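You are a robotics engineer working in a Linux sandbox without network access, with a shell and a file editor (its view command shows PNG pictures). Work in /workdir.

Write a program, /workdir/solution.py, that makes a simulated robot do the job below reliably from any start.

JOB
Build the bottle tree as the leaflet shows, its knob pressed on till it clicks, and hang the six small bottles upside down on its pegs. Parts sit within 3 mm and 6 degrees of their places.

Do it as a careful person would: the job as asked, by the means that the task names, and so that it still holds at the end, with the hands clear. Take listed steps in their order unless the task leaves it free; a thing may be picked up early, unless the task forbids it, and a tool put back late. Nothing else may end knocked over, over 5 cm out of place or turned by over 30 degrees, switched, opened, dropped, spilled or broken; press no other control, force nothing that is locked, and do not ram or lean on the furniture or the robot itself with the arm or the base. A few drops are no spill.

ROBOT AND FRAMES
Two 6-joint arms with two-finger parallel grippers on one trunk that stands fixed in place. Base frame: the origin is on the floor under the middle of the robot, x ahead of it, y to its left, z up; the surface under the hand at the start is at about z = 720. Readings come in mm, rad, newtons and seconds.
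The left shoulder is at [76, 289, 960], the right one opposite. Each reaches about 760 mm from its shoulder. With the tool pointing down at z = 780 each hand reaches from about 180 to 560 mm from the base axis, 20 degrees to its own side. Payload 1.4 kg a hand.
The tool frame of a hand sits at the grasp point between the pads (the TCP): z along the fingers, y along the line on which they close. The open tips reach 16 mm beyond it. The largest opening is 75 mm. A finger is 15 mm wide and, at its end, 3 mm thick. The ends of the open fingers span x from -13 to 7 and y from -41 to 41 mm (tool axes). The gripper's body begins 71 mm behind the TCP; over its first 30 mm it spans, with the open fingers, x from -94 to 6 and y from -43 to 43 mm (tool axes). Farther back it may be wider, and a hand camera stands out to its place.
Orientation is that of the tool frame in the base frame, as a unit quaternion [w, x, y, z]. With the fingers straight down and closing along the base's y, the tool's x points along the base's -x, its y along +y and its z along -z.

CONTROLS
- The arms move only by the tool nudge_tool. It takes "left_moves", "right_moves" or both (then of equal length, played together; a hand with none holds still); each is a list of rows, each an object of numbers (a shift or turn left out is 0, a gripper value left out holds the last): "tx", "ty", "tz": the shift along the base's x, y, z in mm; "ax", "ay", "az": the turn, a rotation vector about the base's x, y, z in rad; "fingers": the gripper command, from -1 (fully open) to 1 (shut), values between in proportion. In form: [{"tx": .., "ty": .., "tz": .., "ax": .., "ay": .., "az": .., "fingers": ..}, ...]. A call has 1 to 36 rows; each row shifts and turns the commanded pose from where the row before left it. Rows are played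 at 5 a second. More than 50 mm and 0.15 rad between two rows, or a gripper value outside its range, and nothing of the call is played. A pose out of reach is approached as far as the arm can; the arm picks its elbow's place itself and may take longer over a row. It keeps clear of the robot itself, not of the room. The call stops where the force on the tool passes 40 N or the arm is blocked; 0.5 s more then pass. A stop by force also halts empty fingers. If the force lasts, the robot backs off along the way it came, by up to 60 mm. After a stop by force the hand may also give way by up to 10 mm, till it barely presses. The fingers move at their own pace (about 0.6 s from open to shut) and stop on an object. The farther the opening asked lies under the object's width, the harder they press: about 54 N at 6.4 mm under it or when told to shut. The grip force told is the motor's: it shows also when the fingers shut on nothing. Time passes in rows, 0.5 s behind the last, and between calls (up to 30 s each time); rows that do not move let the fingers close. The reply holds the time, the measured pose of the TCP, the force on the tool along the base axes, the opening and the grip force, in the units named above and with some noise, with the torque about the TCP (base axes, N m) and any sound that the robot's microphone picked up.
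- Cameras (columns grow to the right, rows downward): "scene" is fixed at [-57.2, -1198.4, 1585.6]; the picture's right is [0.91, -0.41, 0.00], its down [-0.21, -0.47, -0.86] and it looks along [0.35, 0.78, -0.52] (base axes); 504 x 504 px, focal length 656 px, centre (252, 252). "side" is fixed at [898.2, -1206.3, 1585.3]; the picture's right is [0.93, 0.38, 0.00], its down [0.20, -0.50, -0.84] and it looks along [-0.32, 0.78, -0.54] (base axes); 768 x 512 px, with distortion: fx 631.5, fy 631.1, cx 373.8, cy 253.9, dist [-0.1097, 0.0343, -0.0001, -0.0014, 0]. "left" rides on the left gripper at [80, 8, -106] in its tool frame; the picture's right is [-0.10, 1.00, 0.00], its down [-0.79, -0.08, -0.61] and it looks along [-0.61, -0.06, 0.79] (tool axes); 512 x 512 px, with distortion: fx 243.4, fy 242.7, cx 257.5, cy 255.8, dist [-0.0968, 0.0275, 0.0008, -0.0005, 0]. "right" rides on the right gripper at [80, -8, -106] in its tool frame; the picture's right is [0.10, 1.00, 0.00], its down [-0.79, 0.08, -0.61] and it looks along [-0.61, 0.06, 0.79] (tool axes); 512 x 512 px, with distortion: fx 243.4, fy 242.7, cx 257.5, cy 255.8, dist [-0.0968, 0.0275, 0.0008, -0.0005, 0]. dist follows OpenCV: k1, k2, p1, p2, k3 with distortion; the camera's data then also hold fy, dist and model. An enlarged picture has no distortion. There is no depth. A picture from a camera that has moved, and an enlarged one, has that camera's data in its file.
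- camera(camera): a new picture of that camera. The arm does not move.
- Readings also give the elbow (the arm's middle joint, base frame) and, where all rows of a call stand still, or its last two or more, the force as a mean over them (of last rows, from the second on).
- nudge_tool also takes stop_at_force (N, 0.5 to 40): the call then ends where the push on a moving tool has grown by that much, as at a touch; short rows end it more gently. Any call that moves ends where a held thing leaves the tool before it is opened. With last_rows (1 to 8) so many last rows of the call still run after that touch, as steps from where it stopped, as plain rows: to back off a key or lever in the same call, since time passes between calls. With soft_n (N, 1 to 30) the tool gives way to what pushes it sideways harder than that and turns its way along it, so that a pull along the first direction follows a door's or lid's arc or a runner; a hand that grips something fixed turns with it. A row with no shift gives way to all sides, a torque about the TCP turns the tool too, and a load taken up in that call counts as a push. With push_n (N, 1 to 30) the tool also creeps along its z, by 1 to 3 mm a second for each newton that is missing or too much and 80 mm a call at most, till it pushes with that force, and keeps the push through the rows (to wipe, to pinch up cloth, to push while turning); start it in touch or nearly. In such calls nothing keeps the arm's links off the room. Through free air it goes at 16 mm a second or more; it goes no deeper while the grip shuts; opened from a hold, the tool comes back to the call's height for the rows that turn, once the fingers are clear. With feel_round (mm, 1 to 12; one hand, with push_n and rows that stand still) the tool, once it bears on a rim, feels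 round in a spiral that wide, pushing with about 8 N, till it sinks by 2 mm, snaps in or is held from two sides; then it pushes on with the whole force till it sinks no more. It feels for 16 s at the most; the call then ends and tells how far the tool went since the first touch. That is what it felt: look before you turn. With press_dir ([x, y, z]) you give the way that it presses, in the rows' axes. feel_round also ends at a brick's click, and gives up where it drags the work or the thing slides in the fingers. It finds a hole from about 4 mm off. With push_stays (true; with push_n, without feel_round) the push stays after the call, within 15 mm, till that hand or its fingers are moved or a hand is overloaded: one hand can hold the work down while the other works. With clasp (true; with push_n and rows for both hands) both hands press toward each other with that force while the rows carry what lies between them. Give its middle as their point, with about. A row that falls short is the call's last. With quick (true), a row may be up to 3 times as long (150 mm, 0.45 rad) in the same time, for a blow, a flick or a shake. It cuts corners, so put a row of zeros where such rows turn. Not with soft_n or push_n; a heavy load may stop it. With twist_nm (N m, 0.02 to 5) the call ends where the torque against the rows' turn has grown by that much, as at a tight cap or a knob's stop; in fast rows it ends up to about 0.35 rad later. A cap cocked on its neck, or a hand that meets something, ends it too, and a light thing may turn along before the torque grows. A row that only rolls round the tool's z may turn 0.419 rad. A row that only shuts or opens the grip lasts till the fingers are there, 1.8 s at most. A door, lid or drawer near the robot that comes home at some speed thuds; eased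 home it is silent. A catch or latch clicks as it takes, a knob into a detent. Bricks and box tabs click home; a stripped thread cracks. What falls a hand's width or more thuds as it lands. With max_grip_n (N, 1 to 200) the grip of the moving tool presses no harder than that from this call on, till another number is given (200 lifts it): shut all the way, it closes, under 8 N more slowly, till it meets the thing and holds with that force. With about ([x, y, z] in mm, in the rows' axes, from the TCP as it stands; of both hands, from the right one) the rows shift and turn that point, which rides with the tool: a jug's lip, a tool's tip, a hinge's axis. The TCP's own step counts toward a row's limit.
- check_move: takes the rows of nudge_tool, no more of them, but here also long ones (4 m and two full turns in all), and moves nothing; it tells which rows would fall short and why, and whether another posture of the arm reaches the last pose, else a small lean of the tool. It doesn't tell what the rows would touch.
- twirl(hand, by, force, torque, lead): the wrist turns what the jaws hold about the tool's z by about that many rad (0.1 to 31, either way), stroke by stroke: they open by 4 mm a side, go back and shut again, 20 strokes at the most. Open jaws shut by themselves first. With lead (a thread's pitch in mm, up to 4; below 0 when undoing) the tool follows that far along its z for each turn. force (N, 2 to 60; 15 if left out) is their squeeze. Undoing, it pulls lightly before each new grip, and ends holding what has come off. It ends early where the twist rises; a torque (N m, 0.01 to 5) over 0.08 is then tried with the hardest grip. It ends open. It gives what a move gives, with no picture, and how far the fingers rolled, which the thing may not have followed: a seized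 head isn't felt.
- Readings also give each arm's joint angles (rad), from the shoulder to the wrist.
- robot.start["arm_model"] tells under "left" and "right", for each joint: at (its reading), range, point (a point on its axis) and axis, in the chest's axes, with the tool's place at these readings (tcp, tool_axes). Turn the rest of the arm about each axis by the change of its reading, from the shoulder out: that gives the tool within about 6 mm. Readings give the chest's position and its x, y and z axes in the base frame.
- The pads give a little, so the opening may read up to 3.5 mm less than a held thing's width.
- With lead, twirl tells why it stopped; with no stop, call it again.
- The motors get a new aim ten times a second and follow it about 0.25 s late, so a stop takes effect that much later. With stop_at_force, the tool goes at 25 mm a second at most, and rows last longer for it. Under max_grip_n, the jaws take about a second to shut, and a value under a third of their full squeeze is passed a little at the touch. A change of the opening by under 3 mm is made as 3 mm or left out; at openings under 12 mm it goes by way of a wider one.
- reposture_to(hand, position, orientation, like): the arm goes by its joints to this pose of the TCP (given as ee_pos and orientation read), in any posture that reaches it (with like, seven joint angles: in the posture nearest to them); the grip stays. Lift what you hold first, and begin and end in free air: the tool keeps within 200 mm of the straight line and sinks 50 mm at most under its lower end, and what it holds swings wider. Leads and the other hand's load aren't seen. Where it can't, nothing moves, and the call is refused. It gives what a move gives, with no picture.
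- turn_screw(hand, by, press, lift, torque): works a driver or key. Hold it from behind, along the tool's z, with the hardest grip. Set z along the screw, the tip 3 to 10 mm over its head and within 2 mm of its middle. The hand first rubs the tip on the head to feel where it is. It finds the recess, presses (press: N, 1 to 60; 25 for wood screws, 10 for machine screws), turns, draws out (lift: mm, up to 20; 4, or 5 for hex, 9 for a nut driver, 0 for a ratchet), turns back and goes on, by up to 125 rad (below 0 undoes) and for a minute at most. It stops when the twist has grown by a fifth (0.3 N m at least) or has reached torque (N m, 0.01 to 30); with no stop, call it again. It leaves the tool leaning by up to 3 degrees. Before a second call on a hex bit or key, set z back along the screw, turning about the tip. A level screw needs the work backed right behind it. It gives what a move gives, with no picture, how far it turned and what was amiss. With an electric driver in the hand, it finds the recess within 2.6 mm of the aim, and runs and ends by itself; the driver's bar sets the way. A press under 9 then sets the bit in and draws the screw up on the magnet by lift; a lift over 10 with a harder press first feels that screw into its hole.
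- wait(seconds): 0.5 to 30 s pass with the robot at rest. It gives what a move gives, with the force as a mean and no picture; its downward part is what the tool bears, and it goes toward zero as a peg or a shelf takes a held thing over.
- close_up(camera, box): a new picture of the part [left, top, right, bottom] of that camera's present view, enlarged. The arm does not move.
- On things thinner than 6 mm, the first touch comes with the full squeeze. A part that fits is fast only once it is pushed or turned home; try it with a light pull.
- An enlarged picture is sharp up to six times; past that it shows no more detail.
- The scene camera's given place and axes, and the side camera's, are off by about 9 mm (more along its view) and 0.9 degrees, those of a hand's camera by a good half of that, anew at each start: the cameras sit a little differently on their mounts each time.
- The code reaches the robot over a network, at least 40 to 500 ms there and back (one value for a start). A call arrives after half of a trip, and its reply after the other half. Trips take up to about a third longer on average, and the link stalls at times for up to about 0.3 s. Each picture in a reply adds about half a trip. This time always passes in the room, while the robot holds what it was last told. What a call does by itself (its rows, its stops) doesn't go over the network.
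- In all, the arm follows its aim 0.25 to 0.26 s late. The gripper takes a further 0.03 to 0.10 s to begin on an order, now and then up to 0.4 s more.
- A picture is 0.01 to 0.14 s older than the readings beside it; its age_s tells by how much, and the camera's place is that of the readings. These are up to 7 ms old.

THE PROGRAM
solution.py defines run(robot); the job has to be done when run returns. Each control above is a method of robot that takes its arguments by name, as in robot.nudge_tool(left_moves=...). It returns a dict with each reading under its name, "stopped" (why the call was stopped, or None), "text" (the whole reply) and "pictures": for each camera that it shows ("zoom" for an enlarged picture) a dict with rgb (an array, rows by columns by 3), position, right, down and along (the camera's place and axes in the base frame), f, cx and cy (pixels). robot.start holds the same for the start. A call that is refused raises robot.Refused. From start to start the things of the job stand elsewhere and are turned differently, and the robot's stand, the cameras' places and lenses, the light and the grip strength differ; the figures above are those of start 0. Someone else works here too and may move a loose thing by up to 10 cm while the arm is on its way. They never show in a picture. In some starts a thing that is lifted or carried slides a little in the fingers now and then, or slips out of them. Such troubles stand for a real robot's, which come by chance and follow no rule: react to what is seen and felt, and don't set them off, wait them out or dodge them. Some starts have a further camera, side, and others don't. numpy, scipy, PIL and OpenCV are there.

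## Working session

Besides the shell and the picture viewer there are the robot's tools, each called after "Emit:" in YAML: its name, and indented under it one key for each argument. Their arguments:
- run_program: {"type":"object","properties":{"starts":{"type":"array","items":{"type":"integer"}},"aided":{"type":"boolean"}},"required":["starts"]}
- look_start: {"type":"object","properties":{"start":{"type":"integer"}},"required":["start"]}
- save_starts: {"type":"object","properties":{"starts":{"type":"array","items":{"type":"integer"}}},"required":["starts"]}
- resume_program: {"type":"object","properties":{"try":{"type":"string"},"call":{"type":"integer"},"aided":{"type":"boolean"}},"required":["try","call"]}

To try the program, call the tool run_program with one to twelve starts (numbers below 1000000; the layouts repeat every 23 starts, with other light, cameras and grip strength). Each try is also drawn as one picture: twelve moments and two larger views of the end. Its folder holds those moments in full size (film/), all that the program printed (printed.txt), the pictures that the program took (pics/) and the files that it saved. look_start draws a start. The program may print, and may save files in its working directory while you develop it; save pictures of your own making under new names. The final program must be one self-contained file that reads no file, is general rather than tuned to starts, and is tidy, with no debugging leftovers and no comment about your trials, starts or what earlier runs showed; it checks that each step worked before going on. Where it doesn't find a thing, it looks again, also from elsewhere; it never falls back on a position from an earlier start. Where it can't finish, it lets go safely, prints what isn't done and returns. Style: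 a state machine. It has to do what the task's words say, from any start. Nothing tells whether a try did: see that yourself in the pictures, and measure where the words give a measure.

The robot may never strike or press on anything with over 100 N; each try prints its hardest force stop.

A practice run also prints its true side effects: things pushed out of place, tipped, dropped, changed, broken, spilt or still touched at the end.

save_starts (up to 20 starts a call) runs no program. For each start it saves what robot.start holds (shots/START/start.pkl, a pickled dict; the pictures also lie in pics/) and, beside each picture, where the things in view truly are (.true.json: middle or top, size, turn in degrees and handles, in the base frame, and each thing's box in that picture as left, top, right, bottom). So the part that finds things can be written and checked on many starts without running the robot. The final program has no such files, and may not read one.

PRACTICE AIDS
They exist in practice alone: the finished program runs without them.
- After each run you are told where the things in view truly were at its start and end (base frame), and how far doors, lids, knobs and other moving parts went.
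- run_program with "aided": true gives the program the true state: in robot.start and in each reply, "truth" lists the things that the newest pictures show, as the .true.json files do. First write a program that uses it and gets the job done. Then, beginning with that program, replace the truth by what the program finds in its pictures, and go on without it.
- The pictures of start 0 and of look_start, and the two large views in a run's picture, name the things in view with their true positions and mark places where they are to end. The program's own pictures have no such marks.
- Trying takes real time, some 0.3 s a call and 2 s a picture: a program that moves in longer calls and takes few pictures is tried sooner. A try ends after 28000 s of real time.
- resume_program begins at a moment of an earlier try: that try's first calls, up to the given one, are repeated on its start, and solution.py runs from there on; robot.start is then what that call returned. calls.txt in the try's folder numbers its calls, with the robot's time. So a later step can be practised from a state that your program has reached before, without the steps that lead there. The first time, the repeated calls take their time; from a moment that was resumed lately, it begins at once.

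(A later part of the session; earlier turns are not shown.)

```bash
cd /workdir; cat src/8_job.py
```

```text
# ------------------------------------------------------------------------------------------ job

FIRST_LOOKOUTS = [(270, 190, 1060, -30, 78, 0), (330, 250, 1030, -45, 45, -30), (350, 350, 1050, 10, 68, 0)]
MORE_LOOKOUTS = [(430, 200, 1100, -10, 70, 0), (420, 450, 1050, 25, 60, 0), (300, 420, 1030, 45, 80, 0)]
ENTRY_GAP, ENTRY_FORCE = 4.0, 4.5
HOME, NEARLY_HOME = 1.0, 2.2
EASY_REACH = 740.0
PATIENCE, MOST_TURNS, MOST_GATHERED = 10, 8, 4


class Job:
    """The state machine. Each state is a method that returns the next one."""

    def __init__(self, robot):
        self.arms = Arms(robot)
        self.belief = self.arms.belief
        self.eyes = Eyes(robot, self.arms)
        self.foot, self.holder, self.tier = [self.new_body(shape) for shape in (FOOT, HOLDER, TIER)]
        self.bottles = [self.new_body(BOTTLE) for _ in range(6)]
        self.knob = self.new_body(KNOB)
        self.pegs = [self.new_body(PEG) for _ in HOLES]
        self.planner = Planner(self.belief, self.foot)
        self.motion = Motion(self.arms, self.planner)
        self.steps = {'the upper tier': [Seat(KINDS[TIER], self.foot, shift(z=COLUMN_TOP) @ spin(2, 60 * DEG))],
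                      'the knob': [Seat(KINDS[KNOB], self.tier, shift(z=TIER_TOP))]}
        for name, shape, depth in (('pegs', PEG, SOCKET_DEPTH), ('bottles', BOTTLE, 0)):
            for level, owner, sockets in (('lower', self.foot, FOOT_SOCKETS), ('upper', self.tier, TIER_SOCKETS)):
                self.steps[f'the {level} {name}'] = [Seat(KINDS[shape], owner, socket @ shift(z=-depth))
                                                     for socket in sockets]
        self.sought = [self.foot, self.holder, self.tier, *self.bottles, self.knob]
        self.views, self.ways_out, self.setbacks = [], {}, []
        self.turns = self.gathered = 0
        self.pick = self.fitting = None

    def new_body(self, shape):
        return self.belief.add(shape, HERE, np.eye(6))

    def run(self):
        state = self.begin
        while state:
            state = self.step(state)

    def step(self, state):
        try:
            return state()
        except Setback as setback:
            self.setbacks.append(str(setback))
            return self.recover if len(self.setbacks) < PATIENCE else self.give_up

    # What the states share.

    @property
    def part(self):
        return self.pick.part

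    @property
    def seats(self):
        return [seat for step in self.steps.values() for seat in step]

    def lineage(self, body):
        return self.lineage(body.parent) + [body] if isinstance(body, Body) else []

    def doubt(self, *bodies):
        """These things, and what they stand on, have to be looked for."""
        doubted = {*self.sought, *(link for body in bodies for link in self.lineage(body))}
        self.sought = [body for body in self.belief.bodies if body in doubted]

    def expect(self, fits, body):
        """Makes sure that a picture showed a thing in its place."""
        if body not in fits or fits[body].quality < (NO_FIT if body.shape is PEG else POOR_FIT):
            self.doubt(body)
            raise Setback(f'the {body.shape.name} is not where it was')

    def take(self, pick):
        """Goes to a part and closes the fingers on it."""
        hand, part, motion, belief = pick.hand, pick.part, self.motion, self.belief

        def tool_at(back):
            return belief.pose(part) @ pick.grasp @ shift(z=-np.asarray(back, float))

        motion.travel(hand, motion.joints(hand, tool_at(BACK_OFF)), pick.hold.opening)
        self.expect(self.eyes.look(hand, part), part)
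        if norm((inverse(tool_at(BACK_OFF)) @ belief.pose(hand))[:3, 3]) > 22:
            raise Setback(f'the {part.shape.name} has moved')
        self.ways_out[hand] = tool_at(BACK_OFF), pick.hold.opening
        motion.sweep(hand, tool_at([50, 25, 0]), CAREFUL)
        ends = carry(belief.pose(part), [(0, 0, 0), 2 * part.shape.middle * UP])
        fits = self.eyes.look_closely(hand, ends, part.shape.solids[0, 6] + 10, self.lineage(part))
        if part in fits:
            self.expect(fits, part)
        motion.trim(hand, tool_at(0), HERE, np.array([0.5, 1, 0.5, 30, 15, 30]), 1.5)
        self.arms[hand].set_fingers(0)
        if abs(self.arms[hand].opening - pick.hold.width + 1) > 4:
            self.doubt(part)
            raise Setback(f'the fingers missed the {part.shape.name}')

    def seize(self, pick):
        """The part now moves with the hand, which has centred it between its pads."""
        belief, hand, part = self.belief, pick.hand, pick.part
        self.pick = pick
        belief.attach(part, hand)
        self.arms[hand].load = KINDS[part.shape].mass
        to_tool = adjoint(inverse(part.local))
        belief.loosen(part, to_tool @ spread(0.7, 2, 0.7, 0.04, 0.015, 0.04) @ to_tool.T)
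        axis = part.local[:3, 2]
        level = unit(axis * (1, 0, 1))
        T = pose_of_step(np.r_[0, 0, 0, np.cross(axis, level)]) @ part.local
        T[1, 3] = 0
        rows = np.array([[0, 1 / 0.4, 0, 0, 0, 0], [0, 0, 0, *np.cross(level, (0, 1, 0)) / 0.01]]) @ adjoint(T)
        belief.fuse(hand, part, T, rows.T @ rows)

    def leave(self, hand):
        """Takes a hand out of a narrow place by its way out, which may begin with opening."""
        goal, opening = self.ways_out[hand]
        if opening:
            self.arms[hand].load = 0.0
            self.arms[hand].relax()
            self.arms[hand].set_fingers(opening)
        del self.ways_out[hand]
        self.motion.slide(hand, goal, CAREFUL, free=False)

    def let_go(self, hand, opening):
        self.ways_out[hand] = self.belief.pose(hand) @ shift(z=-BACK_OFF), opening
        self.leave(hand)

    def seat_at(self, out):
        """Where the tip of the part belongs when it is so far out of its seat."""
        return self.belief.pose(self.fitting.seat.owner) @ self.fitting.frame @ shift(z=out)

    def tip(self):
        return self.part.local @ self.fitting.seat.kind.tip

    def tool_at(self, out):
        return self.seat_at(out) @ inverse(self.tip())

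    def miss(self):
        """The step from the seat to the tip of the part."""
        return step_of_pose(inverse(self.seat_at(0)) @ self.belief.pose(self.part.parent) @ self.tip())

    def look_at_entry(self, *cameras):
        points = carry(self.seat_at(self.fitting.seat.kind.depth), np.outer((-30, 45), UP))
        bodies = dict.fromkeys(self.belief.riders(self.foot) + [self.part])
        for camera in cameras:
            self.eyes.look_closely(camera, points, 25, bodies)

    def jostled(self):
        """The tree stands loose, and gives way to what is set on it."""
        self.belief.loosen(self.foot, table_doubt(FOOT, self.foot.local, 1.5, 0.02))

    def clicked(self):
        return self.knob.parent in SIDE and 'snap' in self.arms.heard

    def outlying(self):
        return [bottle for bottle in self.belief.things(BOTTLE) if self.gathered < MOST_GATHERED and min(
            norm((self.belief.pose(bottle)[:3, 3] - shoulder)[:2]) for shoulder in SHOULDER.values()) > EASY_REACH]

    def undone(self):
        return [name for name, step in self.steps.items() if not all(seat.part for seat in step)]

    # The states that find things.

    def begin(self):
        """Gathers pictures from high over the table."""
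        for lookout in FIRST_LOOKOUTS:
            for hand, arm in self.arms.items():
                if arm.aim_known:
                    self.views.append(self.eyes.picture(hand))
                    arm.follow(paced(hand, [arm.q, stance(hand, *lookout)], BRISK))
                else:
                    arm.jump_to(stance(hand, *lookout))
        for view in self.views[:2]:
            self.eyes.match_fingers(view)
        return self.survey

    def survey(self):
        """Seeks what is missing, from one place after another."""
        eyes, views = self.eyes, self.views
        self.views = []
        for lookout in (None, *MORE_LOOKOUTS, *FIRST_LOOKOUTS):
            hands = [hand for hand in SIDE if lookout is None or self.go_to_lookout(hand, lookout)]
            views = [eyes.picture(camera) for camera in eyes.fixed] + [
                view for view in views if view.camera in SIDE] + [eyes.picture(hand) for hand in hands]
            self.sought = [body for body in self.sought if not self.locate(body, views)]
            if not self.sought:
                break
        for body in self.sought:
            self.lose(body)
        self.sought = []
        return self.choose

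    def go_to_lookout(self, hand, lookout):
        q = stance(hand, *lookout)
        if self.belief.held(hand) or not self.planner.is_roomy(hand, q):
            return False
        self.motion.travel(hand, q)
        return True

    def locate(self, body, views):
        if body.parent in SIDE or (body.known and self.eyes.confirm(body, views)):
            body.misses = 0
            return True
        new = not body.known
        if not self.eyes.find(body, views):
            return False
        self.unseat(body)
        if body is self.holder and new:
            for peg, hole in zip(self.pegs, HOLES):
                self.belief.put(peg, body, hole, spread(0.3, 0.3, 0.3, 0.005, 0.005, 0.001))
        return True

    def unseat(self, body):
        for seat in self.seats:
            if seat.part is body:
                seat.part = None

    def lose(self, body):
        self.unseat(body)
        body.known, body.parent = False, None

    # The states that do the work.

    def choose(self):
        """Decides what comes next, in the order of the leaflet."""
        belief, planner = self.belief, self.planner
        in_hand = self.pick and self.part.parent in SIDE
        if not in_hand:
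            self.eyes.look(self.eyes.fixed[0])
        self.doubt(*(body for body in belief.things() if body.misses > 1 and body.parent not in SIDE))
        if self.sought:
            return self.survey
        if not self.undone():
            return self.inspect
        seats = [seat for seat in self.steps[self.undone()[0]] if not seat.part]
        shape, tree = seats[0].kind.shape, belief.riders(self.foot)
        parts = [body for body in belief.things(shape) if body not in tree]
        if in_hand and self.part not in parts:
            return self.put_down
        if not parts or not self.foot.known:
            self.doubt(*(body for body in belief.bodies if body.shape and not body.known))
            raise Setback(f'the {(shape if self.foot.known else FOOT).name} is not to be seen')
        if in_hand:
            picks = [(0, replace(self.pick, grasp=inverse(self.part.local)))]
        elif shape is TIER and self.outlying():
            return self.gather
        else:
            picks = planner.picks([[part] for part in sorted(parts, key=planner.elbow_room)] if shape is BOTTLE else [parts])
        may_turn = self.tier in tree and self.turns < MOST_TURNS
        self.pick, self.fitting = planner.route(picks, seats, np.arange(-180, 181, 15) * DEG if may_turn else np.zeros(1))
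        if self.fitting and self.fitting.turn:
            return self.turn
        if not in_hand:
            return self.fetch
        if not self.fitting:
            return self.put_down
        return self.approach if self.fitting.hand == self.pick.hand else self.hand_over

    def gather(self):
        """Before the tree grows in the way, brings in a bottle at the edge of reach, or one that bars it."""
        place = self.belief.pose(self.outlying()[0])[:3, 3]
        bottles = sorted(self.belief.things(BOTTLE), key=lambda bottle: norm(self.belief.pose(bottle)[:3, 3] - place))
        self.gathered += 1
        self.pick = self.planner.picks([[bottle] for bottle in bottles])[0][1]
        return self.fetch

    def turn(self):
        """Turns the tree by its tier, to bring a seat within reach."""
        belief, motion = self.belief, self.motion
        self.turns += 1
        if self.part.parent in SIDE:
            motion.park(self.part.parent)
        pick, motions = self.planner.turning(self.tier, self.fitting.turn)
        hand, planned = pick.hand, belief.pose(self.foot)[:3, 3]
        motion.park(OTHER[hand])
        self.take(pick)
        before, since = belief.pose(hand), shift(*belief.pose(self.foot)[:3, 3] - planned)
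        try:
            motion.sweep(hand, shift(z=-2) @ since @ motions @ inverse(since) @ before, (18.0, 0.1), free=False)
            self.arms[hand].relax()
        finally:
            moved = belief.pose(hand) @ inverse(before)
            middle = carry(moved @ belief.pose(self.tier), TIER_TOP * UP)
            self.foot.local = shift(*middle[:2], TABLE) @ spin(2, yaw_of(self.foot.local) + yaw_of(moved))
            belief.loosen(self.foot, table_doubt(FOOT, self.foot.local, 3, 0.06))
            self.ways_out[hand] = belief.pose(hand) @ shift(z=-BACK_OFF), pick.hold.opening
        self.leave(hand)
        self.expect(self.eyes.look(hand), self.foot)
        return self.choose

    def fetch(self):
        hand = self.pick.hand
        self.motion.park(OTHER[hand])
        self.take(self.pick)
        self.seize(self.pick)
        self.ways_out[hand] = shift(z=LIFT) @ self.belief.pose(hand), None
        self.leave(hand)
        return self.choose

    def hand_over(self):
        """A bottle is taken by its neck but hung by its body, so it changes hands."""
        giver, opening = self.pick.hand, self.pick.hold.opening
        q, pick = self.planner.meeting(self.part, self.fitting.hold)
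        self.motion.park(pick.hand)
        self.motion.travel(giver, q)
        self.take(pick)
        self.seize(pick)
        del self.ways_out[pick.hand]
        self.let_go(giver, opening)
        return self.choose

    def approach(self):
        """Brings the part just before its seat, and in line with it."""
        hand, kind, motion = self.pick.hand, self.fitting.seat.kind, self.motion
        motion.park(OTHER[hand])
        motion.travel(hand, motion.joints(hand, self.tool_at(kind.depth + STAND_OFF)))
        fits = self.eyes.look(hand, self.part)
        self.expect(fits, self.foot)
        self.expect(fits, self.part)
        if norm(self.miss()[:2]) > 25:
            raise Setback(f'the tree or the {kind.shape.name} has moved')
        self.ways_out[hand] = self.tool_at(kind.depth + STAND_OFF), None
        motion.slide(hand, self.tool_at(kind.depth + 10), SLOW)
        self.look_at_entry(OTHER[hand], *self.eyes.fixed, hand)
        weights = np.array([1, 1, 0.25, 35, 35, 25 if kind.shape.period else 5])
        for _ in range(2):
            motion.trim(hand, self.seat_at(kind.depth + ENTRY_GAP), self.tip(), weights, 0.9)
            self.look_at_entry(hand)
            if norm(self.miss()[:2]) < 1.2:
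                break
        return self.enter

    def enter(self):
        """Gets the part started; where it bears on the rim, rubs it round till it sinks."""
        hand, kind, motion = self.pick.hand, self.fitting.seat.kind, self.motion
        motion.slide(hand, self.tool_at(kind.depth - 6), SLOW, free=False)
        for radius in (2, 3, 3.5, None):
            self.jostled()
            self.look_at_entry(hand)
            miss = self.miss()
            if norm(miss[:2]) > 6:
                break
            if miss[2] < kind.depth - 3.5:
                return self.insert
            if radius:
                centre = -(inverse(self.belief.pose(hand) @ self.tip()) @ self.seat_at(0))[:2, :2] @ miss[:2]
                motion.rub(hand, self.tip(), centre, radius, ENTRY_FORCE)
        raise Setback(f'the {kind.shape.name} does not go onto its seat')

    def insert(self):
        """Feeds the part along its seat, and presses it home ever harder where it stops short."""
        hand, kind, motion = self.pick.hand, self.fitting.seat.kind, self.motion
        self.arms.heard = ''
        while (out := self.miss()[2]) > HOME:
            stride = min(out + 2, 45)
            motion.slide(hand, shift(*-stride * self.seat_at(0)[:3, 2]) @ self.belief.pose(hand),
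                         SLOW if stride < 30 else CAREFUL, free=False)
            if stride < 45 or out - self.miss()[2] < stride / 2:
                break
        for share in (0.35, 0.65, 1.0):
            if self.clicked():
                break
            before = self.miss()[2]
            motion.rub(hand, self.tip(), (0, 0), 1.2 * (before > NEARLY_HOME + 1), share * kind.press)
            self.arms[hand].relax()
            self.jostled()
            if self.part is not self.knob:
                if self.miss()[2] > HOME:
                    self.look_at_entry(hand)
                if self.miss()[2] < NEARLY_HOME:
                    return self.release
        if not self.clicked():
            raise Setback(f'the {kind.shape.name} does not go home')
        return self.release

    def release(self):
        seat, part = self.fitting.seat, self.part
        play = 0.06 if part.shape is BOTTLE else 0.004
        self.pick.grasp = inverse(self.seat_at(0) @ inverse(seat.kind.tip)) @ self.belief.pose(self.pick.hand)
        to_part = adjoint(seat.kind.tip)
        self.belief.put(part, seat.owner, self.fitting.frame @ inverse(seat.kind.tip),
                        to_part @ spread(25 * play, 25 * play, 3, play, play, 0.01) @ to_part.T)
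        self.jostled()
        seat.part = part
        self.let_go(self.pick.hand, self.pick.hold.opening)
        return self.check

    def check(self):
        """Sees that the part sits home by itself."""
        hand, part = self.pick.hand, self.part
        self.eyes.look(hand)
        ends = carry(self.belief.pose(part), [(0, 0, 0), 2 * part.shape.middle * UP])
        for camera in (OTHER[hand], hand):
            fits = self.eyes.look_closely(camera, ends, 35, self.belief.riders(self.foot))
        self.expect(fits, part)
        if self.miss()[2] > NEARLY_HOME and part is not self.knob:
            return self.regrip
        self.setbacks, self.turns = [], 0
        return self.choose

    def regrip(self):
        self.setbacks.append(f'the {self.part.shape.name} stands proud of its seat')
        if len(self.setbacks) >= PATIENCE:
            self.unseat(self.part)
            return self.give_up
        self.take(self.pick)
        self.unseat(self.part)
        self.seize(self.pick)
        self.ways_out[self.pick.hand] = self.tool_at(self.fitting.seat.kind.depth + STAND_OFF), None
        return self.insert

    def put_down(self):
        """Stands the part on the table, where either hand can take it anew."""
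        self.setbacks.append(f'the {self.part.shape.name} cannot be brought to its place')
        self.set_down()
        self.expect(self.eyes.look(self.pick.hand), self.part)
        return self.choose if len(self.setbacks) < PATIENCE else self.give_up

    def set_down(self):
        hand, part, motion = self.pick.hand, self.part, self.motion
        motion.park(OTHER[hand])
        place = self.planner.free_spot(part, self.pick.hold.opening, hand if part.shape is BOTTLE else OTHER[hand])
        tool = place @ inverse(part.local)
        motion.travel(hand, motion.joints(hand, shift(z=LIFT) @ tool))
        self.eyes.look(hand, part)
        self.ways_out[hand] = self.belief.pose(hand), None
        motion.slide(hand, shift(z=-2) @ place @ inverse(part.local), SLOW, free=False)
        self.belief.put(part, None, place, table_doubt(part.shape, place, 4, 0.05))
        self.let_go(hand, self.pick.hold.opening)

    # The states that end a setback, or the job.

    def recover(self):
        """Sees what the hands still hold, and gets them into the open."""
        for hand, arm in self.arms.items():
            if not arm.aim_known:
                arm.jump_to(arm.q)
            part = self.belief.held(hand)
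            if part and arm.opening < self.pick.hold.width - 8:
                arm.load = 0.0
                self.lose(part)
                self.doubt(part, self.foot)
        if self.clicked():
            return self.release
        for hand in list(self.ways_out):
            self.leave(hand)
        return self.choose

    def inspect(self):
        """A last look from all sides, with the hands clear."""
        for hand in SIDE:
            self.motion.park(hand)
        views = [self.eyes.picture(camera) for camera in self.eyes.cameras]
        self.doubt(*(seat.part for seat in self.seats
                     if seat.part.shape is not PEG and not self.eyes.confirm(seat.part, views)))
        if self.sought:
            raise Setback('a part is no longer on the tree')
        print('The bottle tree is built and the six bottles hang on it.')

    def give_up(self):
        for hand in SIDE:
            try:
                if self.belief.held(hand):
                    self.set_down()
                self.motion.park(hand)
            except Setback as setback:
                self.setbacks.append(str(setback))
        print(f'Not done: {", ".join(self.undone())}; {self.setbacks[-1]}.')


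def run(robot):
    Job(robot).run()
```

```bash
cd /workdir; cat src/7_planner.py
```

```text
# -------------------------------------------------------------------------------------- planning

@dataclass(eq=False)
class Hold:
    """A way to hold a part: the tool's pose in the part's frame, but for the part's symmetry."""
    grasp: np.ndarray
    width: float
    opening: float
    cost: float
    picks: bool = True
    fits: bool = True


def grasp_at(height, lean, ahead=0.0, roll=0.0):
    """The part's axis runs so far ahead of the TCP, lean degrees from the fingers toward the camera."""
    return shift(z=height) @ spin(2, roll * DEG) @ spin(1, -lean * DEG) @ shift(z=-ahead)


@dataclass(eq=False)
class Kind:
    """How a part is handled.

    tip: its frame that goes ahead, along -z; depth: how far it goes on; press: the most N for that.
    """
    shape: Shape
    tip: np.ndarray
    depth: float
    press: float
    mass: float
    holds: list

    @property
    def spins(self):
        return spin(2, np.arange(0, 2 * np.pi - 0.01, self.shape.period or 15 * DEG))


FROM_ABOVE = ((-175, 0), (-160, 0), (-145, 0.3), (-130, 0.8), (-115, 2))
KINDS = {kind.shape: kind for kind in (
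    Kind(TIER, HERE, 20, 15, 0.08, [Hold(grasp_at(80, lean, 8, roll), 48, 63, cost)
                                    for lean, cost in FROM_ABOVE for roll in (-10, 0, 10, 50, 60, 70)]),
    Kind(KNOB, HERE, 12, 33, 0.02, [Hold(grasp_at(28, lean, 3), 40, 64, cost) for lean, cost in FROM_ABOVE]),
    Kind(PEG, HERE, SOCKET_DEPTH, 12, 0.02, [Hold(grasp_at(90, lean), 15, 39, cost)
                                             for lean, cost in ((-150, 0), (-135, 0), (-120, 0.8))]),
    Kind(BOTTLE, shift(z=BOTTLE_LENGTH) @ FLIP, PEG_LENGTH - SOCKET_DEPTH, 4, 0.12,
         [Hold(grasp_at(132, lean, ahead), 26, 52, cost, fits=False)
          for lean, ahead, cost in ((-150, 0, 0.3), (-135, 0, 0), (-120, 0, 0.3), (-105, 6, 1), (-95, 8, 2))]
         + [Hold(grasp_at(32, lean), 53, OPEN, cost, picks=False) for lean, cost in ((30, 0), (45, 0), (60, 0.8))]))}

TURNING_HOLDS = [Hold(grasp_at(84, lean, 8, roll), 48, 61, cost) for lean, cost in (*FROM_ABOVE, (-138, 0.5))
                 for roll in range(0, 360, 60) for roll in (roll - 15, roll - 7, roll, roll + 7, roll + 15)]


@dataclass(eq=False)
class Seat:
    """A place on the tree: where the tip of its part ends, in the frame of the owner."""
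    kind: Kind
    owner: Body
    frame: np.ndarray
    part: Body = None


@dataclass
class Pick:
    hand: str
    part: Body
    hold: Hold
    grasp: np.ndarray


@dataclass
class Fitting:
    """turn: by how much the tree has to be turned first; frame: the seat's, spun as the tip will be."""
    hand: str
    hold: Hold
    seat: Seat
    turn: float
    frame: np.ndarray


BACK_OFF, STAND_OFF, LIFT = 70.0, 30.0, 55.0
TRAVEL_MARGIN, LEAST_MARGIN = 28.0, 3.0
MAST = np.array([[10, 0, 1000, 0, 0, 1, 90, 0, 600]], float)
PLATFORM_FRONT, PLATFORM_TOP, LEAFLET_FRONT, LEAFLET_TOP = 135.0, 893.0, 735.0, 1060.0
RESTS = [(300, 330, 1020, -25, 60, 0), (270, 400, 1050, -30, 55, 0), (220, 480, 1090, -35, 55, 0)]
TREE_RADIUS, HANDY_COLUMN = 175.0, 520.0
NOTHING = (np.inf, None)


def stance(hand, x, y, z, yaw, pitch, roll):
    """Joint angles for a pose given for the left hand, in degrees, and mirrored for the right."""
    side = SIDE[hand]
    return joints_for(hand, shift(x, side * y, z) @ spin(2, side * yaw * DEG) @ spin(1, pitch * DEG)
                      @ spin(0, side * roll * DEG) @ pose(TOOL[:3, :3]))[0]


def part_balls(shape):
    """Balls that about fill a part."""
    balls = []
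    for x, y, z, *axis, radius, _, half in shape.solids:
        centre, axis = np.array([x, y, z]), np.array(axis)
        size = min(radius, half)
        balls += [(*centre + along * axis, size)
                  for along in np.linspace(size - half, half - size, int(2 * (half - size) / size) + 1)]
        if radius > 10:
            across = unit(np.cross(axis, (0.6, 0.8, 0)))
            balls += [(*centre + end * (half - 3) * axis
                       + (radius - 3) * (np.cos(angle) * across + np.sin(angle) * np.cross(axis, across)), 3)
                      for end in (-1, 1) for angle in np.arange(6) * 60 * DEG]
    return np.array(balls)


def ball_gaps(balls, others):
    return (norm(balls[..., None, :3] - others[..., None, :, :3]) - others[..., None, :, 3]).min(-1)


def least(options):
    return min(options, key=lambda option: option[0], default=NOTHING)


def cheapest(costs, clearance_of, tries=600):
    """The total cost and index of the best candidate that keeps clear; narrow gaps cost extra."""
    best = NOTHING
    for flat in np.argsort(costs, axis=None)[:tries]:
        index = np.unravel_index(flat, costs.shape)
        if costs[index] + 0.1 >= best[0]:
            break
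        gap = clearance_of(*index)
        if gap > LEAST_MARGIN:
            best = least([best, (costs[index] + 5 * np.exp(-gap / 6), index)])
    return best


class Planner:
    """Chooses grasps, turns of the tree and ways, in the true joint angles of the belief."""

    def __init__(self, belief, foot):
        self.belief, self.foot = belief, foot
        self.random = np.random.default_rng(0)

    def turned(self, angle):
        """The motion of the tree when it is turned about its column."""
        middle = pose(place=self.belief.pose(self.foot)[:3, 3])
        return middle @ spin(2, angle) @ inverse(middle)

    def nearer(self):
        """A small shift that brings a far tree toward the robot, as far as there is room for it."""
        column = self.belief.pose(self.foot)[:3, 3] + 15 * UP
        shifts = np.array([(x, y, 0) for x in range(0, -50, -8) for y in (0, -12, 12, -24, 24)], float)
        room = distances(column + shifts, self.solids(*self.belief.riders(self.foot)))
        costs = (column[0] + shifts[:, 0] - HANDY_COLUMN).clip(0) + 0.3 * norm(shifts)
        return shifts[np.where(room >= min(room[0], TREE_RADIUS), costs, np.inf).argmin()]

    def solids(self, *without, motion=HERE):
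        """All that is in the way, after a motion of the tree."""
        belief = self.belief
        return np.vstack([MAST] + [
            carry_solids((motion if belief.rides_on(body, self.foot) else HERE) @ belief.pose(body), body.shape.solids)
            for body in belief.things() if body not in without])

    def loaded_hand(self, hand, opening):
        part = self.belief.held(hand)
        return np.vstack([hand_balls(opening), *([carry_balls(part.local, part_balls(part.shape))] if part else [])])

    def rest(self, hand):
        """Where an idle arm waits: clear of all that the tree can sweep, and with a view of it."""
        sweep = np.array([[*carry(self.belief.pose(self.foot), 160 * UP), *UP, TREE_RADIUS, 0, 160]])
        for place in RESTS:
            q = stance(hand, *place)
            balls = arm_balls(hand, q, self.loaded_hand(hand, OPEN))
            if (distances(balls[:, :3], sweep) - balls[:, 3]).min() > 45:
                break
        return q

    def resting_balls(self, hand):
        return arm_balls(hand, self.rest(hand), hand_balls(OPEN))

    @staticmethod
    def clearance(hand, q, tool_balls, solids, other_arm, far=LEAFLET_FRONT):
        """The narrowest gap around an arm; far is how far ahead it may reach, short of the leaflet."""
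        balls = arm_balls(hand, q, tool_balls)
        x, z = balls[..., 0], balls[..., 2]
        links = balls.shape[-2] - len(tool_balls)
        gaps = np.minimum.reduce([distances(balls[..., :3], solids), z - TABLE,
                                  np.maximum(x - PLATFORM_FRONT, z - PLATFORM_TOP),
                                  np.maximum(far - x, z - LEAFLET_TOP) + TRAVEL_MARGIN,
                                  ball_gaps(balls, other_arm) - 6]) - balls[..., 3]
        gaps[..., :links] -= 10
        outer = balls[..., links:, :][..., tool_balls[:, 0] > 30, :]
        own = ball_gaps(outer, balls[..., :links - 3, :]) - outer[..., 3] + 15
        return np.minimum(gaps.min(-1), own.min(-1))

    def effort(self, hand, poses):
        """Joint angles for rows of tool poses, and how awkward the worst pose of each row is."""
        q, room = joints_for(hand, poses)
        read = q - self.belief.errors[hand][:6]
        room = np.minimum(room, np.minimum(read - JOINT_LOW, JOINT_HIGH - read).min(-1))
        cost = 5 * np.exp(-room.clip(0) / 0.15) + 0.6 * q[..., 4] ** 2 + 0.15 * q[..., 5] ** 2
        return q, np.where(room > 0.07, cost, np.inf).max(-1)

    def pick(self, hand, parts, hold):
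        """The best way for a hand to take one of the parts in this hold."""
        belief, spins = self.belief, KINDS[parts[0].shape].spins
        places = np.array([belief.pose(part) for part in parts])
        grasps = (places[:, None] @ spins @ hold.grasp)[:, :, None]
        q, costs = self.effort(hand, np.concatenate(
            [grasps @ shift(z=-BACK_OFF * np.array([1, 0.5, 0.2, 0])), shift(z=LIFT) @ grasps], 2))
        costs += hold.cost + norm(places[:, None, :2, 3] - belief.pose(self.foot)[:2, 3]) / 150
        solids, others = self.solids(), [self.solids(part) for part in parts]
        balls, other_arm = hand_balls(hold.opening), self.resting_balls(OTHER[hand])

        def gap(k, s):
            far = max(LEAFLET_FRONT, places[k, 0, 3] + 45)
            return min(self.clearance(hand, q[k, s, :4], balls, solids, other_arm, far).min(),
                       self.clearance(hand, q[k, s, 4], balls, others[k], other_arm, far))

        cost, index = cheapest(costs, gap)
        return (cost, Pick(hand, parts[index[0]], hold, spins[index[1]] @ hold.grasp)) if index else NOTHING

    def elbow_room(self, part):
        """How far from the tree's column an arm can stay on its way to a part."""
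        place, column = self.belief.pose(part)[:3, 3] * (1, 1, 0), self.belief.pose(self.foot)[:3, 3] * (1, 1, 0)
        return max(pass_by(shoulder * (1, 1, 0), place[None], column).item() for shoulder in SHOULDER.values())

    def picks(self, groups):
        """For the first group of parts that has any: the best pick of each hand and hold, cheapest first."""
        for parts in groups:
            found = [self.pick(hand, parts, hold) for hand in SIDE for hold in KINDS[parts[0].shape].holds if hold.picks]
            if least(found)[1]:
                return sorted((option for option in found if option[1]), key=lambda option: option[0])
        raise Setback(f'neither hand can take the {groups[0][0].shape.name}')

    def fitting(self, hand, hold, grasp, part, seats, turns):
        """The best way to set a part, held so, on one of the seats, after one of the turns."""
        kind = seats[0].kind
        frames = np.array([seat.frame @ kind.spins for seat in seats])
        owners = np.array([self.belief.pose(seat.owner) for seat in seats])
        tips = self.turned(turns)[:, None, None] @ (owners[:, None] @ frames)
        tip_to_tool = inverse(kind.tip) @ grasp
        outs = shift(z=np.array([kind.depth + STAND_OFF, kind.depth, kind.depth / 2, 0, 0]))
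        backs = shift(z=-BACK_OFF * np.array([0, 0, 0, 0, 1]))
        q, costs = self.effort(hand, tips[..., None, :, :] @ (outs @ tip_to_tool @ backs))
        costs += ((turns != 0) * (6 if part.parent in SIDE else 2.5) + 1.2 * np.abs(turns))[:, None, None]
        balls, other_arm = hand_balls(hold.opening), self.resting_balls(OTHER[hand])
        entry, eye = inverse(tip_to_tool)[:3, 3], np.array([80, 0, -106])
        sight = np.c_[eye + np.outer(np.linspace(0.2, 0.75, 8), entry - eye), np.full(8, -4)]
        solids = {}

        def gap(t, k, s):
            if t not in solids:
                solids[t] = self.solids(part, motion=self.turned(turns[t]))
            return min(self.clearance(hand, q[t, k, s], balls, solids[t], other_arm).min(),
                       self.clearance(hand, q[t, k, s, 1], np.vstack([balls, sight]), solids[t], other_arm))

        cost, index = cheapest(costs, gap)
        return (cost, Fitting(hand, hold, seats[index[1]], turns[index[0]], frames[index[1:]])) if index else NOTHING

    def route(self, picks, seats, turns):
        """The easiest pick and fitting that go together, directly or by a hand-over, if there are any."""
        options = {}
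        for cost, pick in picks:
            ways = [(pick.hand, pick.hold, pick.grasp)]
            if not pick.hold.fits:
                cost += 3
                ways = [(OTHER[pick.hand], hold, hold.grasp) for hold in seats[0].kind.holds if hold.fits]
            for hand, hold, grasp in ways:
                if (hand, hold) not in options and cost < least(options.values())[0]:
                    more, fitting = self.fitting(hand, hold, grasp, pick.part, seats, turns)
                    options[hand, hold] = cost + more + hold.cost, (pick, fitting)
        cost, plan = least(options.values())
        return plan if cost < np.inf else (picks[0][1], None)

    def turning(self, tier, angle):
        """The grasp on the tier that gets the tree farthest toward a turn, and the tree's motions in that."""
        holds, options = TURNING_HOLDS, []
        shares = np.array([1, 0.75, 0.5, 0.34, 0.2])
        stages = np.outer(shares, np.linspace(0, 1, 6))
        motions = pose(place=stages[..., None] * self.nearer()) @ self.turned(stages * angle)
        grasps = np.array([hold.grasp for hold in holds])
        tools = motions[:, None] @ (self.belief.pose(tier) @ grasps)[:, None]
        tools = np.concatenate([tools, tools[:, :, [0, 0, 5, 5]] @ shift(z=-BACK_OFF * np.array([1, 0.5, 0.5, 1]))], 2)
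        balls, solids = hand_balls(holds[0].opening), {}
        for hand in [hand for hand in SIDE if not self.belief.held(hand)]:
            other_arm = self.resting_balls(OTHER[hand])
            q, costs = self.effort(hand, tools)
            costs += np.array([hold.cost for hold in holds]) + 5 / shares[:, None]

            def gap(k, g):
                gaps = []
                for step, poses in ((0, [0, 6, 7]), (2, [2]), (3, [3]), (5, [5, 8, 9])):
                    if (k, step) not in solids:
                        solids[k, step] = self.solids(motion=motions[k, step])
                    gaps.append(self.clearance(hand, q[k, g, poses], balls, solids[k, step], other_arm).min())
                    if gaps[-1] < LEAST_MARGIN:
                        break
                return min(gaps)

            cost, index = cheapest(costs, gap)
            if index:
                options.append((cost, (Pick(hand, tier, holds[index[1]], grasps[index[1]]), motions[index[0], 1:])))
        if not options:
            raise Setback('there is no way to turn the tree')
        return least(options)[1]

    def free_spot(self, part, opening, taker):
        """A pose on the table for a part in a hand, well clear of other things and handy for the taker."""
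        hand, kind, count = part.parent, KINDS[part.shape], 500
        spots = shift(*self.random.uniform((370, -520), (560, 400), (count, 2)).T, TABLE)
        solids = self.solids(part)
        room = distances(spots[:, :3, 3] + 15 * UP, solids) - part.shape.solids[0, 6]
        spots, room = spots[room > 35], room[room > 35]
        places = spots[:, None] @ kind.spins
        tools = (places @ inverse(part.local))[:, :, None]
        q, costs = self.effort(hand, np.concatenate([tools, tools @ shift(z=-BACK_OFF), shift(z=LIFT) @ tools], 2))
        retaking = [self.effort(taker, (places @ hold.grasp)[:, :, None])[1].min(1) + hold.cost
                    for hold in kind.holds if hold.picks]
        apart = norm(spots[:, :3, 3] - self.belief.pose(self.foot)[:3, 3])
        costs += (np.min(retaking, 0).clip(max=20) - room.clip(max=100) / 25 - apart.clip(max=300) / 50)[:, None]
        balls, other_arm = hand_balls(opening), self.resting_balls(OTHER[hand])
        index = cheapest(costs, lambda k, s: self.clearance(hand, q[k, s], balls, solids, other_arm).min())[1]
        if index is None:
            raise Setback(f'there is no room to put the {part.shape.name} down')
        return places[index]

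    def meeting(self, part, wanted):
        """Joint angles for the hand that holds the part, and the pick by which the other takes it."""
        giver, kind, count = part.parent, KINDS[part.shape], 500
        taker, uniform = OTHER[giver], self.random.uniform
        places = (shift(*uniform((340, -250, 880), (540, 250, 1180), (count, 3)).T)
                  @ spin(2, SIDE[giver] * uniform(50, 150, count) * DEG) @ spin(1, uniform(20, 110, count) * DEG)
                  @ shift(*-part.shape.middle))
        held = places[:, None] @ kind.spins
        backs = shift(z=-BACK_OFF * np.array([0, 0.5, 1]))
        given, giving = self.effort(giver, (held @ inverse(part.local))[:, :, None] @ backs)
        taken, taking = self.effort(taker, (held @ wanted.grasp)[:, :, None] @ backs)
        costs = (giving[:, :, None] + taking[:, None] + ((places[:, 2, 3] - TABLE) / 150 - places[:, 2, 2])[:, None, None])
        costs += (costs > costs.min((1, 2), keepdims=True) + 0.02) * 0.5
        solids, open_hand = self.solids(part), hand_balls(wanted.opening)
        loaded = self.loaded_hand(giver, OPEN)

        def gap(k, g, t):
            giving_arm = arm_balls(giver, given[k, g, 0], hand_balls(OPEN))
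            taking_arm = arm_balls(taker, taken[k, t, 0], open_hand)
            return min(self.clearance(giver, given[k, g], loaded, solids, self.resting_balls(taker)).min() - 20,
                       self.clearance(taker, taken[k, t], open_hand, solids, self.resting_balls(giver) + 999).min() - 15,
                       self.clearance(taker, taken[k, t], open_hand, MAST, giving_arm).min(),
                       self.clearance(giver, given[k, g], hand_balls(OPEN), MAST, taking_arm).min())

        cost, index = cheapest(costs, gap)
        if index is None:
            raise Setback('there is no room to pass the part from hand to hand')
        return given[index[0], index[1], 0], Pick(taker, part, wanted, kind.spins[index[2] - index[1]] @ wanted.grasp)

    def other_arm(self, hand):
        other = OTHER[hand]
        return arm_balls(other, self.belief.joints[other], hand_balls(self.belief.postures[other].opening))

    def is_roomy(self, hand, q):
        return self.clearance(hand, q, hand_balls(OPEN), self.solids(), self.other_arm(hand)) > TRAVEL_MARGIN

    def way(self, hand, goal, opening):
        """Corners of a path to the goal that keeps a margin wherever its ends allow one."""
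        belief = self.belief
        balls, solids, other_arm = self.loaded_hand(hand, opening), self.solids(belief.held(hand)), self.other_arm(hand)
        ends = np.array([belief.joints[hand], goal])
        end_balls = arm_balls(hand, ends, balls)
        far = max(LEAFLET_FRONT, end_balls[..., 0].max() + 10)
        end_gaps = self.clearance(hand, ends, balls, solids, other_arm, far)
        marks = np.array([(0, 0, 0, 0), (88, 0, -117, 0), (-90, 0, -60, 0)], float)

        def apart(a, b):
            return norm(arm_balls(hand, a, marks)[..., :3] - arm_balls(hand, b, marks)[..., :3]).max(-1)

        def is_clear(q, margin):
            needed = np.minimum(margin, (end_gaps - 2.5 + 0.12 * apart(q[:, None], ends)).min(1))
            return self.clearance(hand, q, balls, solids, other_arm, far) >= needed

        tools = tool_pose(hand, ends)[:, None]
        eased = np.concatenate([shift(z=np.array([50, 110, 190])) @ tools, tools @ shift(z=np.array([-50, -110])),
                                shift(x=np.array([-60, -120]), z=90) @ tools], 1).reshape(-1, 4, 4)
        nodes, blocked = ends, set()
        for margin in TRAVEL_MARGIN * np.array([1, 1, 1, 0.7, 0.5]):
            q, room = joints_for(hand, eased)
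            nodes = np.vstack([nodes, q[(room > 0.08) & is_clear(q, margin)]])
            costs = apart(nodes[:, None], nodes) + 60 * norm(nodes[:, None] - nodes) + 25
            passed = set()
            for edge in blocked if margin == TRAVEL_MARGIN else ():
                costs[edge] = costs[edge[::-1]] = np.inf
            for _ in range(150):
                lengths, previous = dijkstra(costs, indices=1, return_predecessors=True)
                if np.isinf(lengths[0]):
                    break
                route = [0]
                while route[-1] != 1:
                    route.append(previous[route[-1]])
                for edge in zip(route, route[1:]):
                    line = np.linspace(*nodes[list(edge)], int(costs[edge] / 18) + 2)
                    if edge not in passed and not is_clear(line, margin).all():
                        costs[edge] = costs[edge[::-1]] = np.inf
                        blocked.add(edge)
                        break
                    passed.add(edge)
                else:
                    return nodes[route]
            between = ends[0] + self.random.uniform(size=(30, 1)) * (ends[1] - ends[0])
            eased = (shift(*self.random.uniform((-120, -80, 0), (30, 80, 230), (30, 3)).T)
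                     @ tool_pose(hand, between + self.random.normal(0, 0.15, (30, 6))))
        raise Setback(f'there is no free way for the {hand} arm')
```

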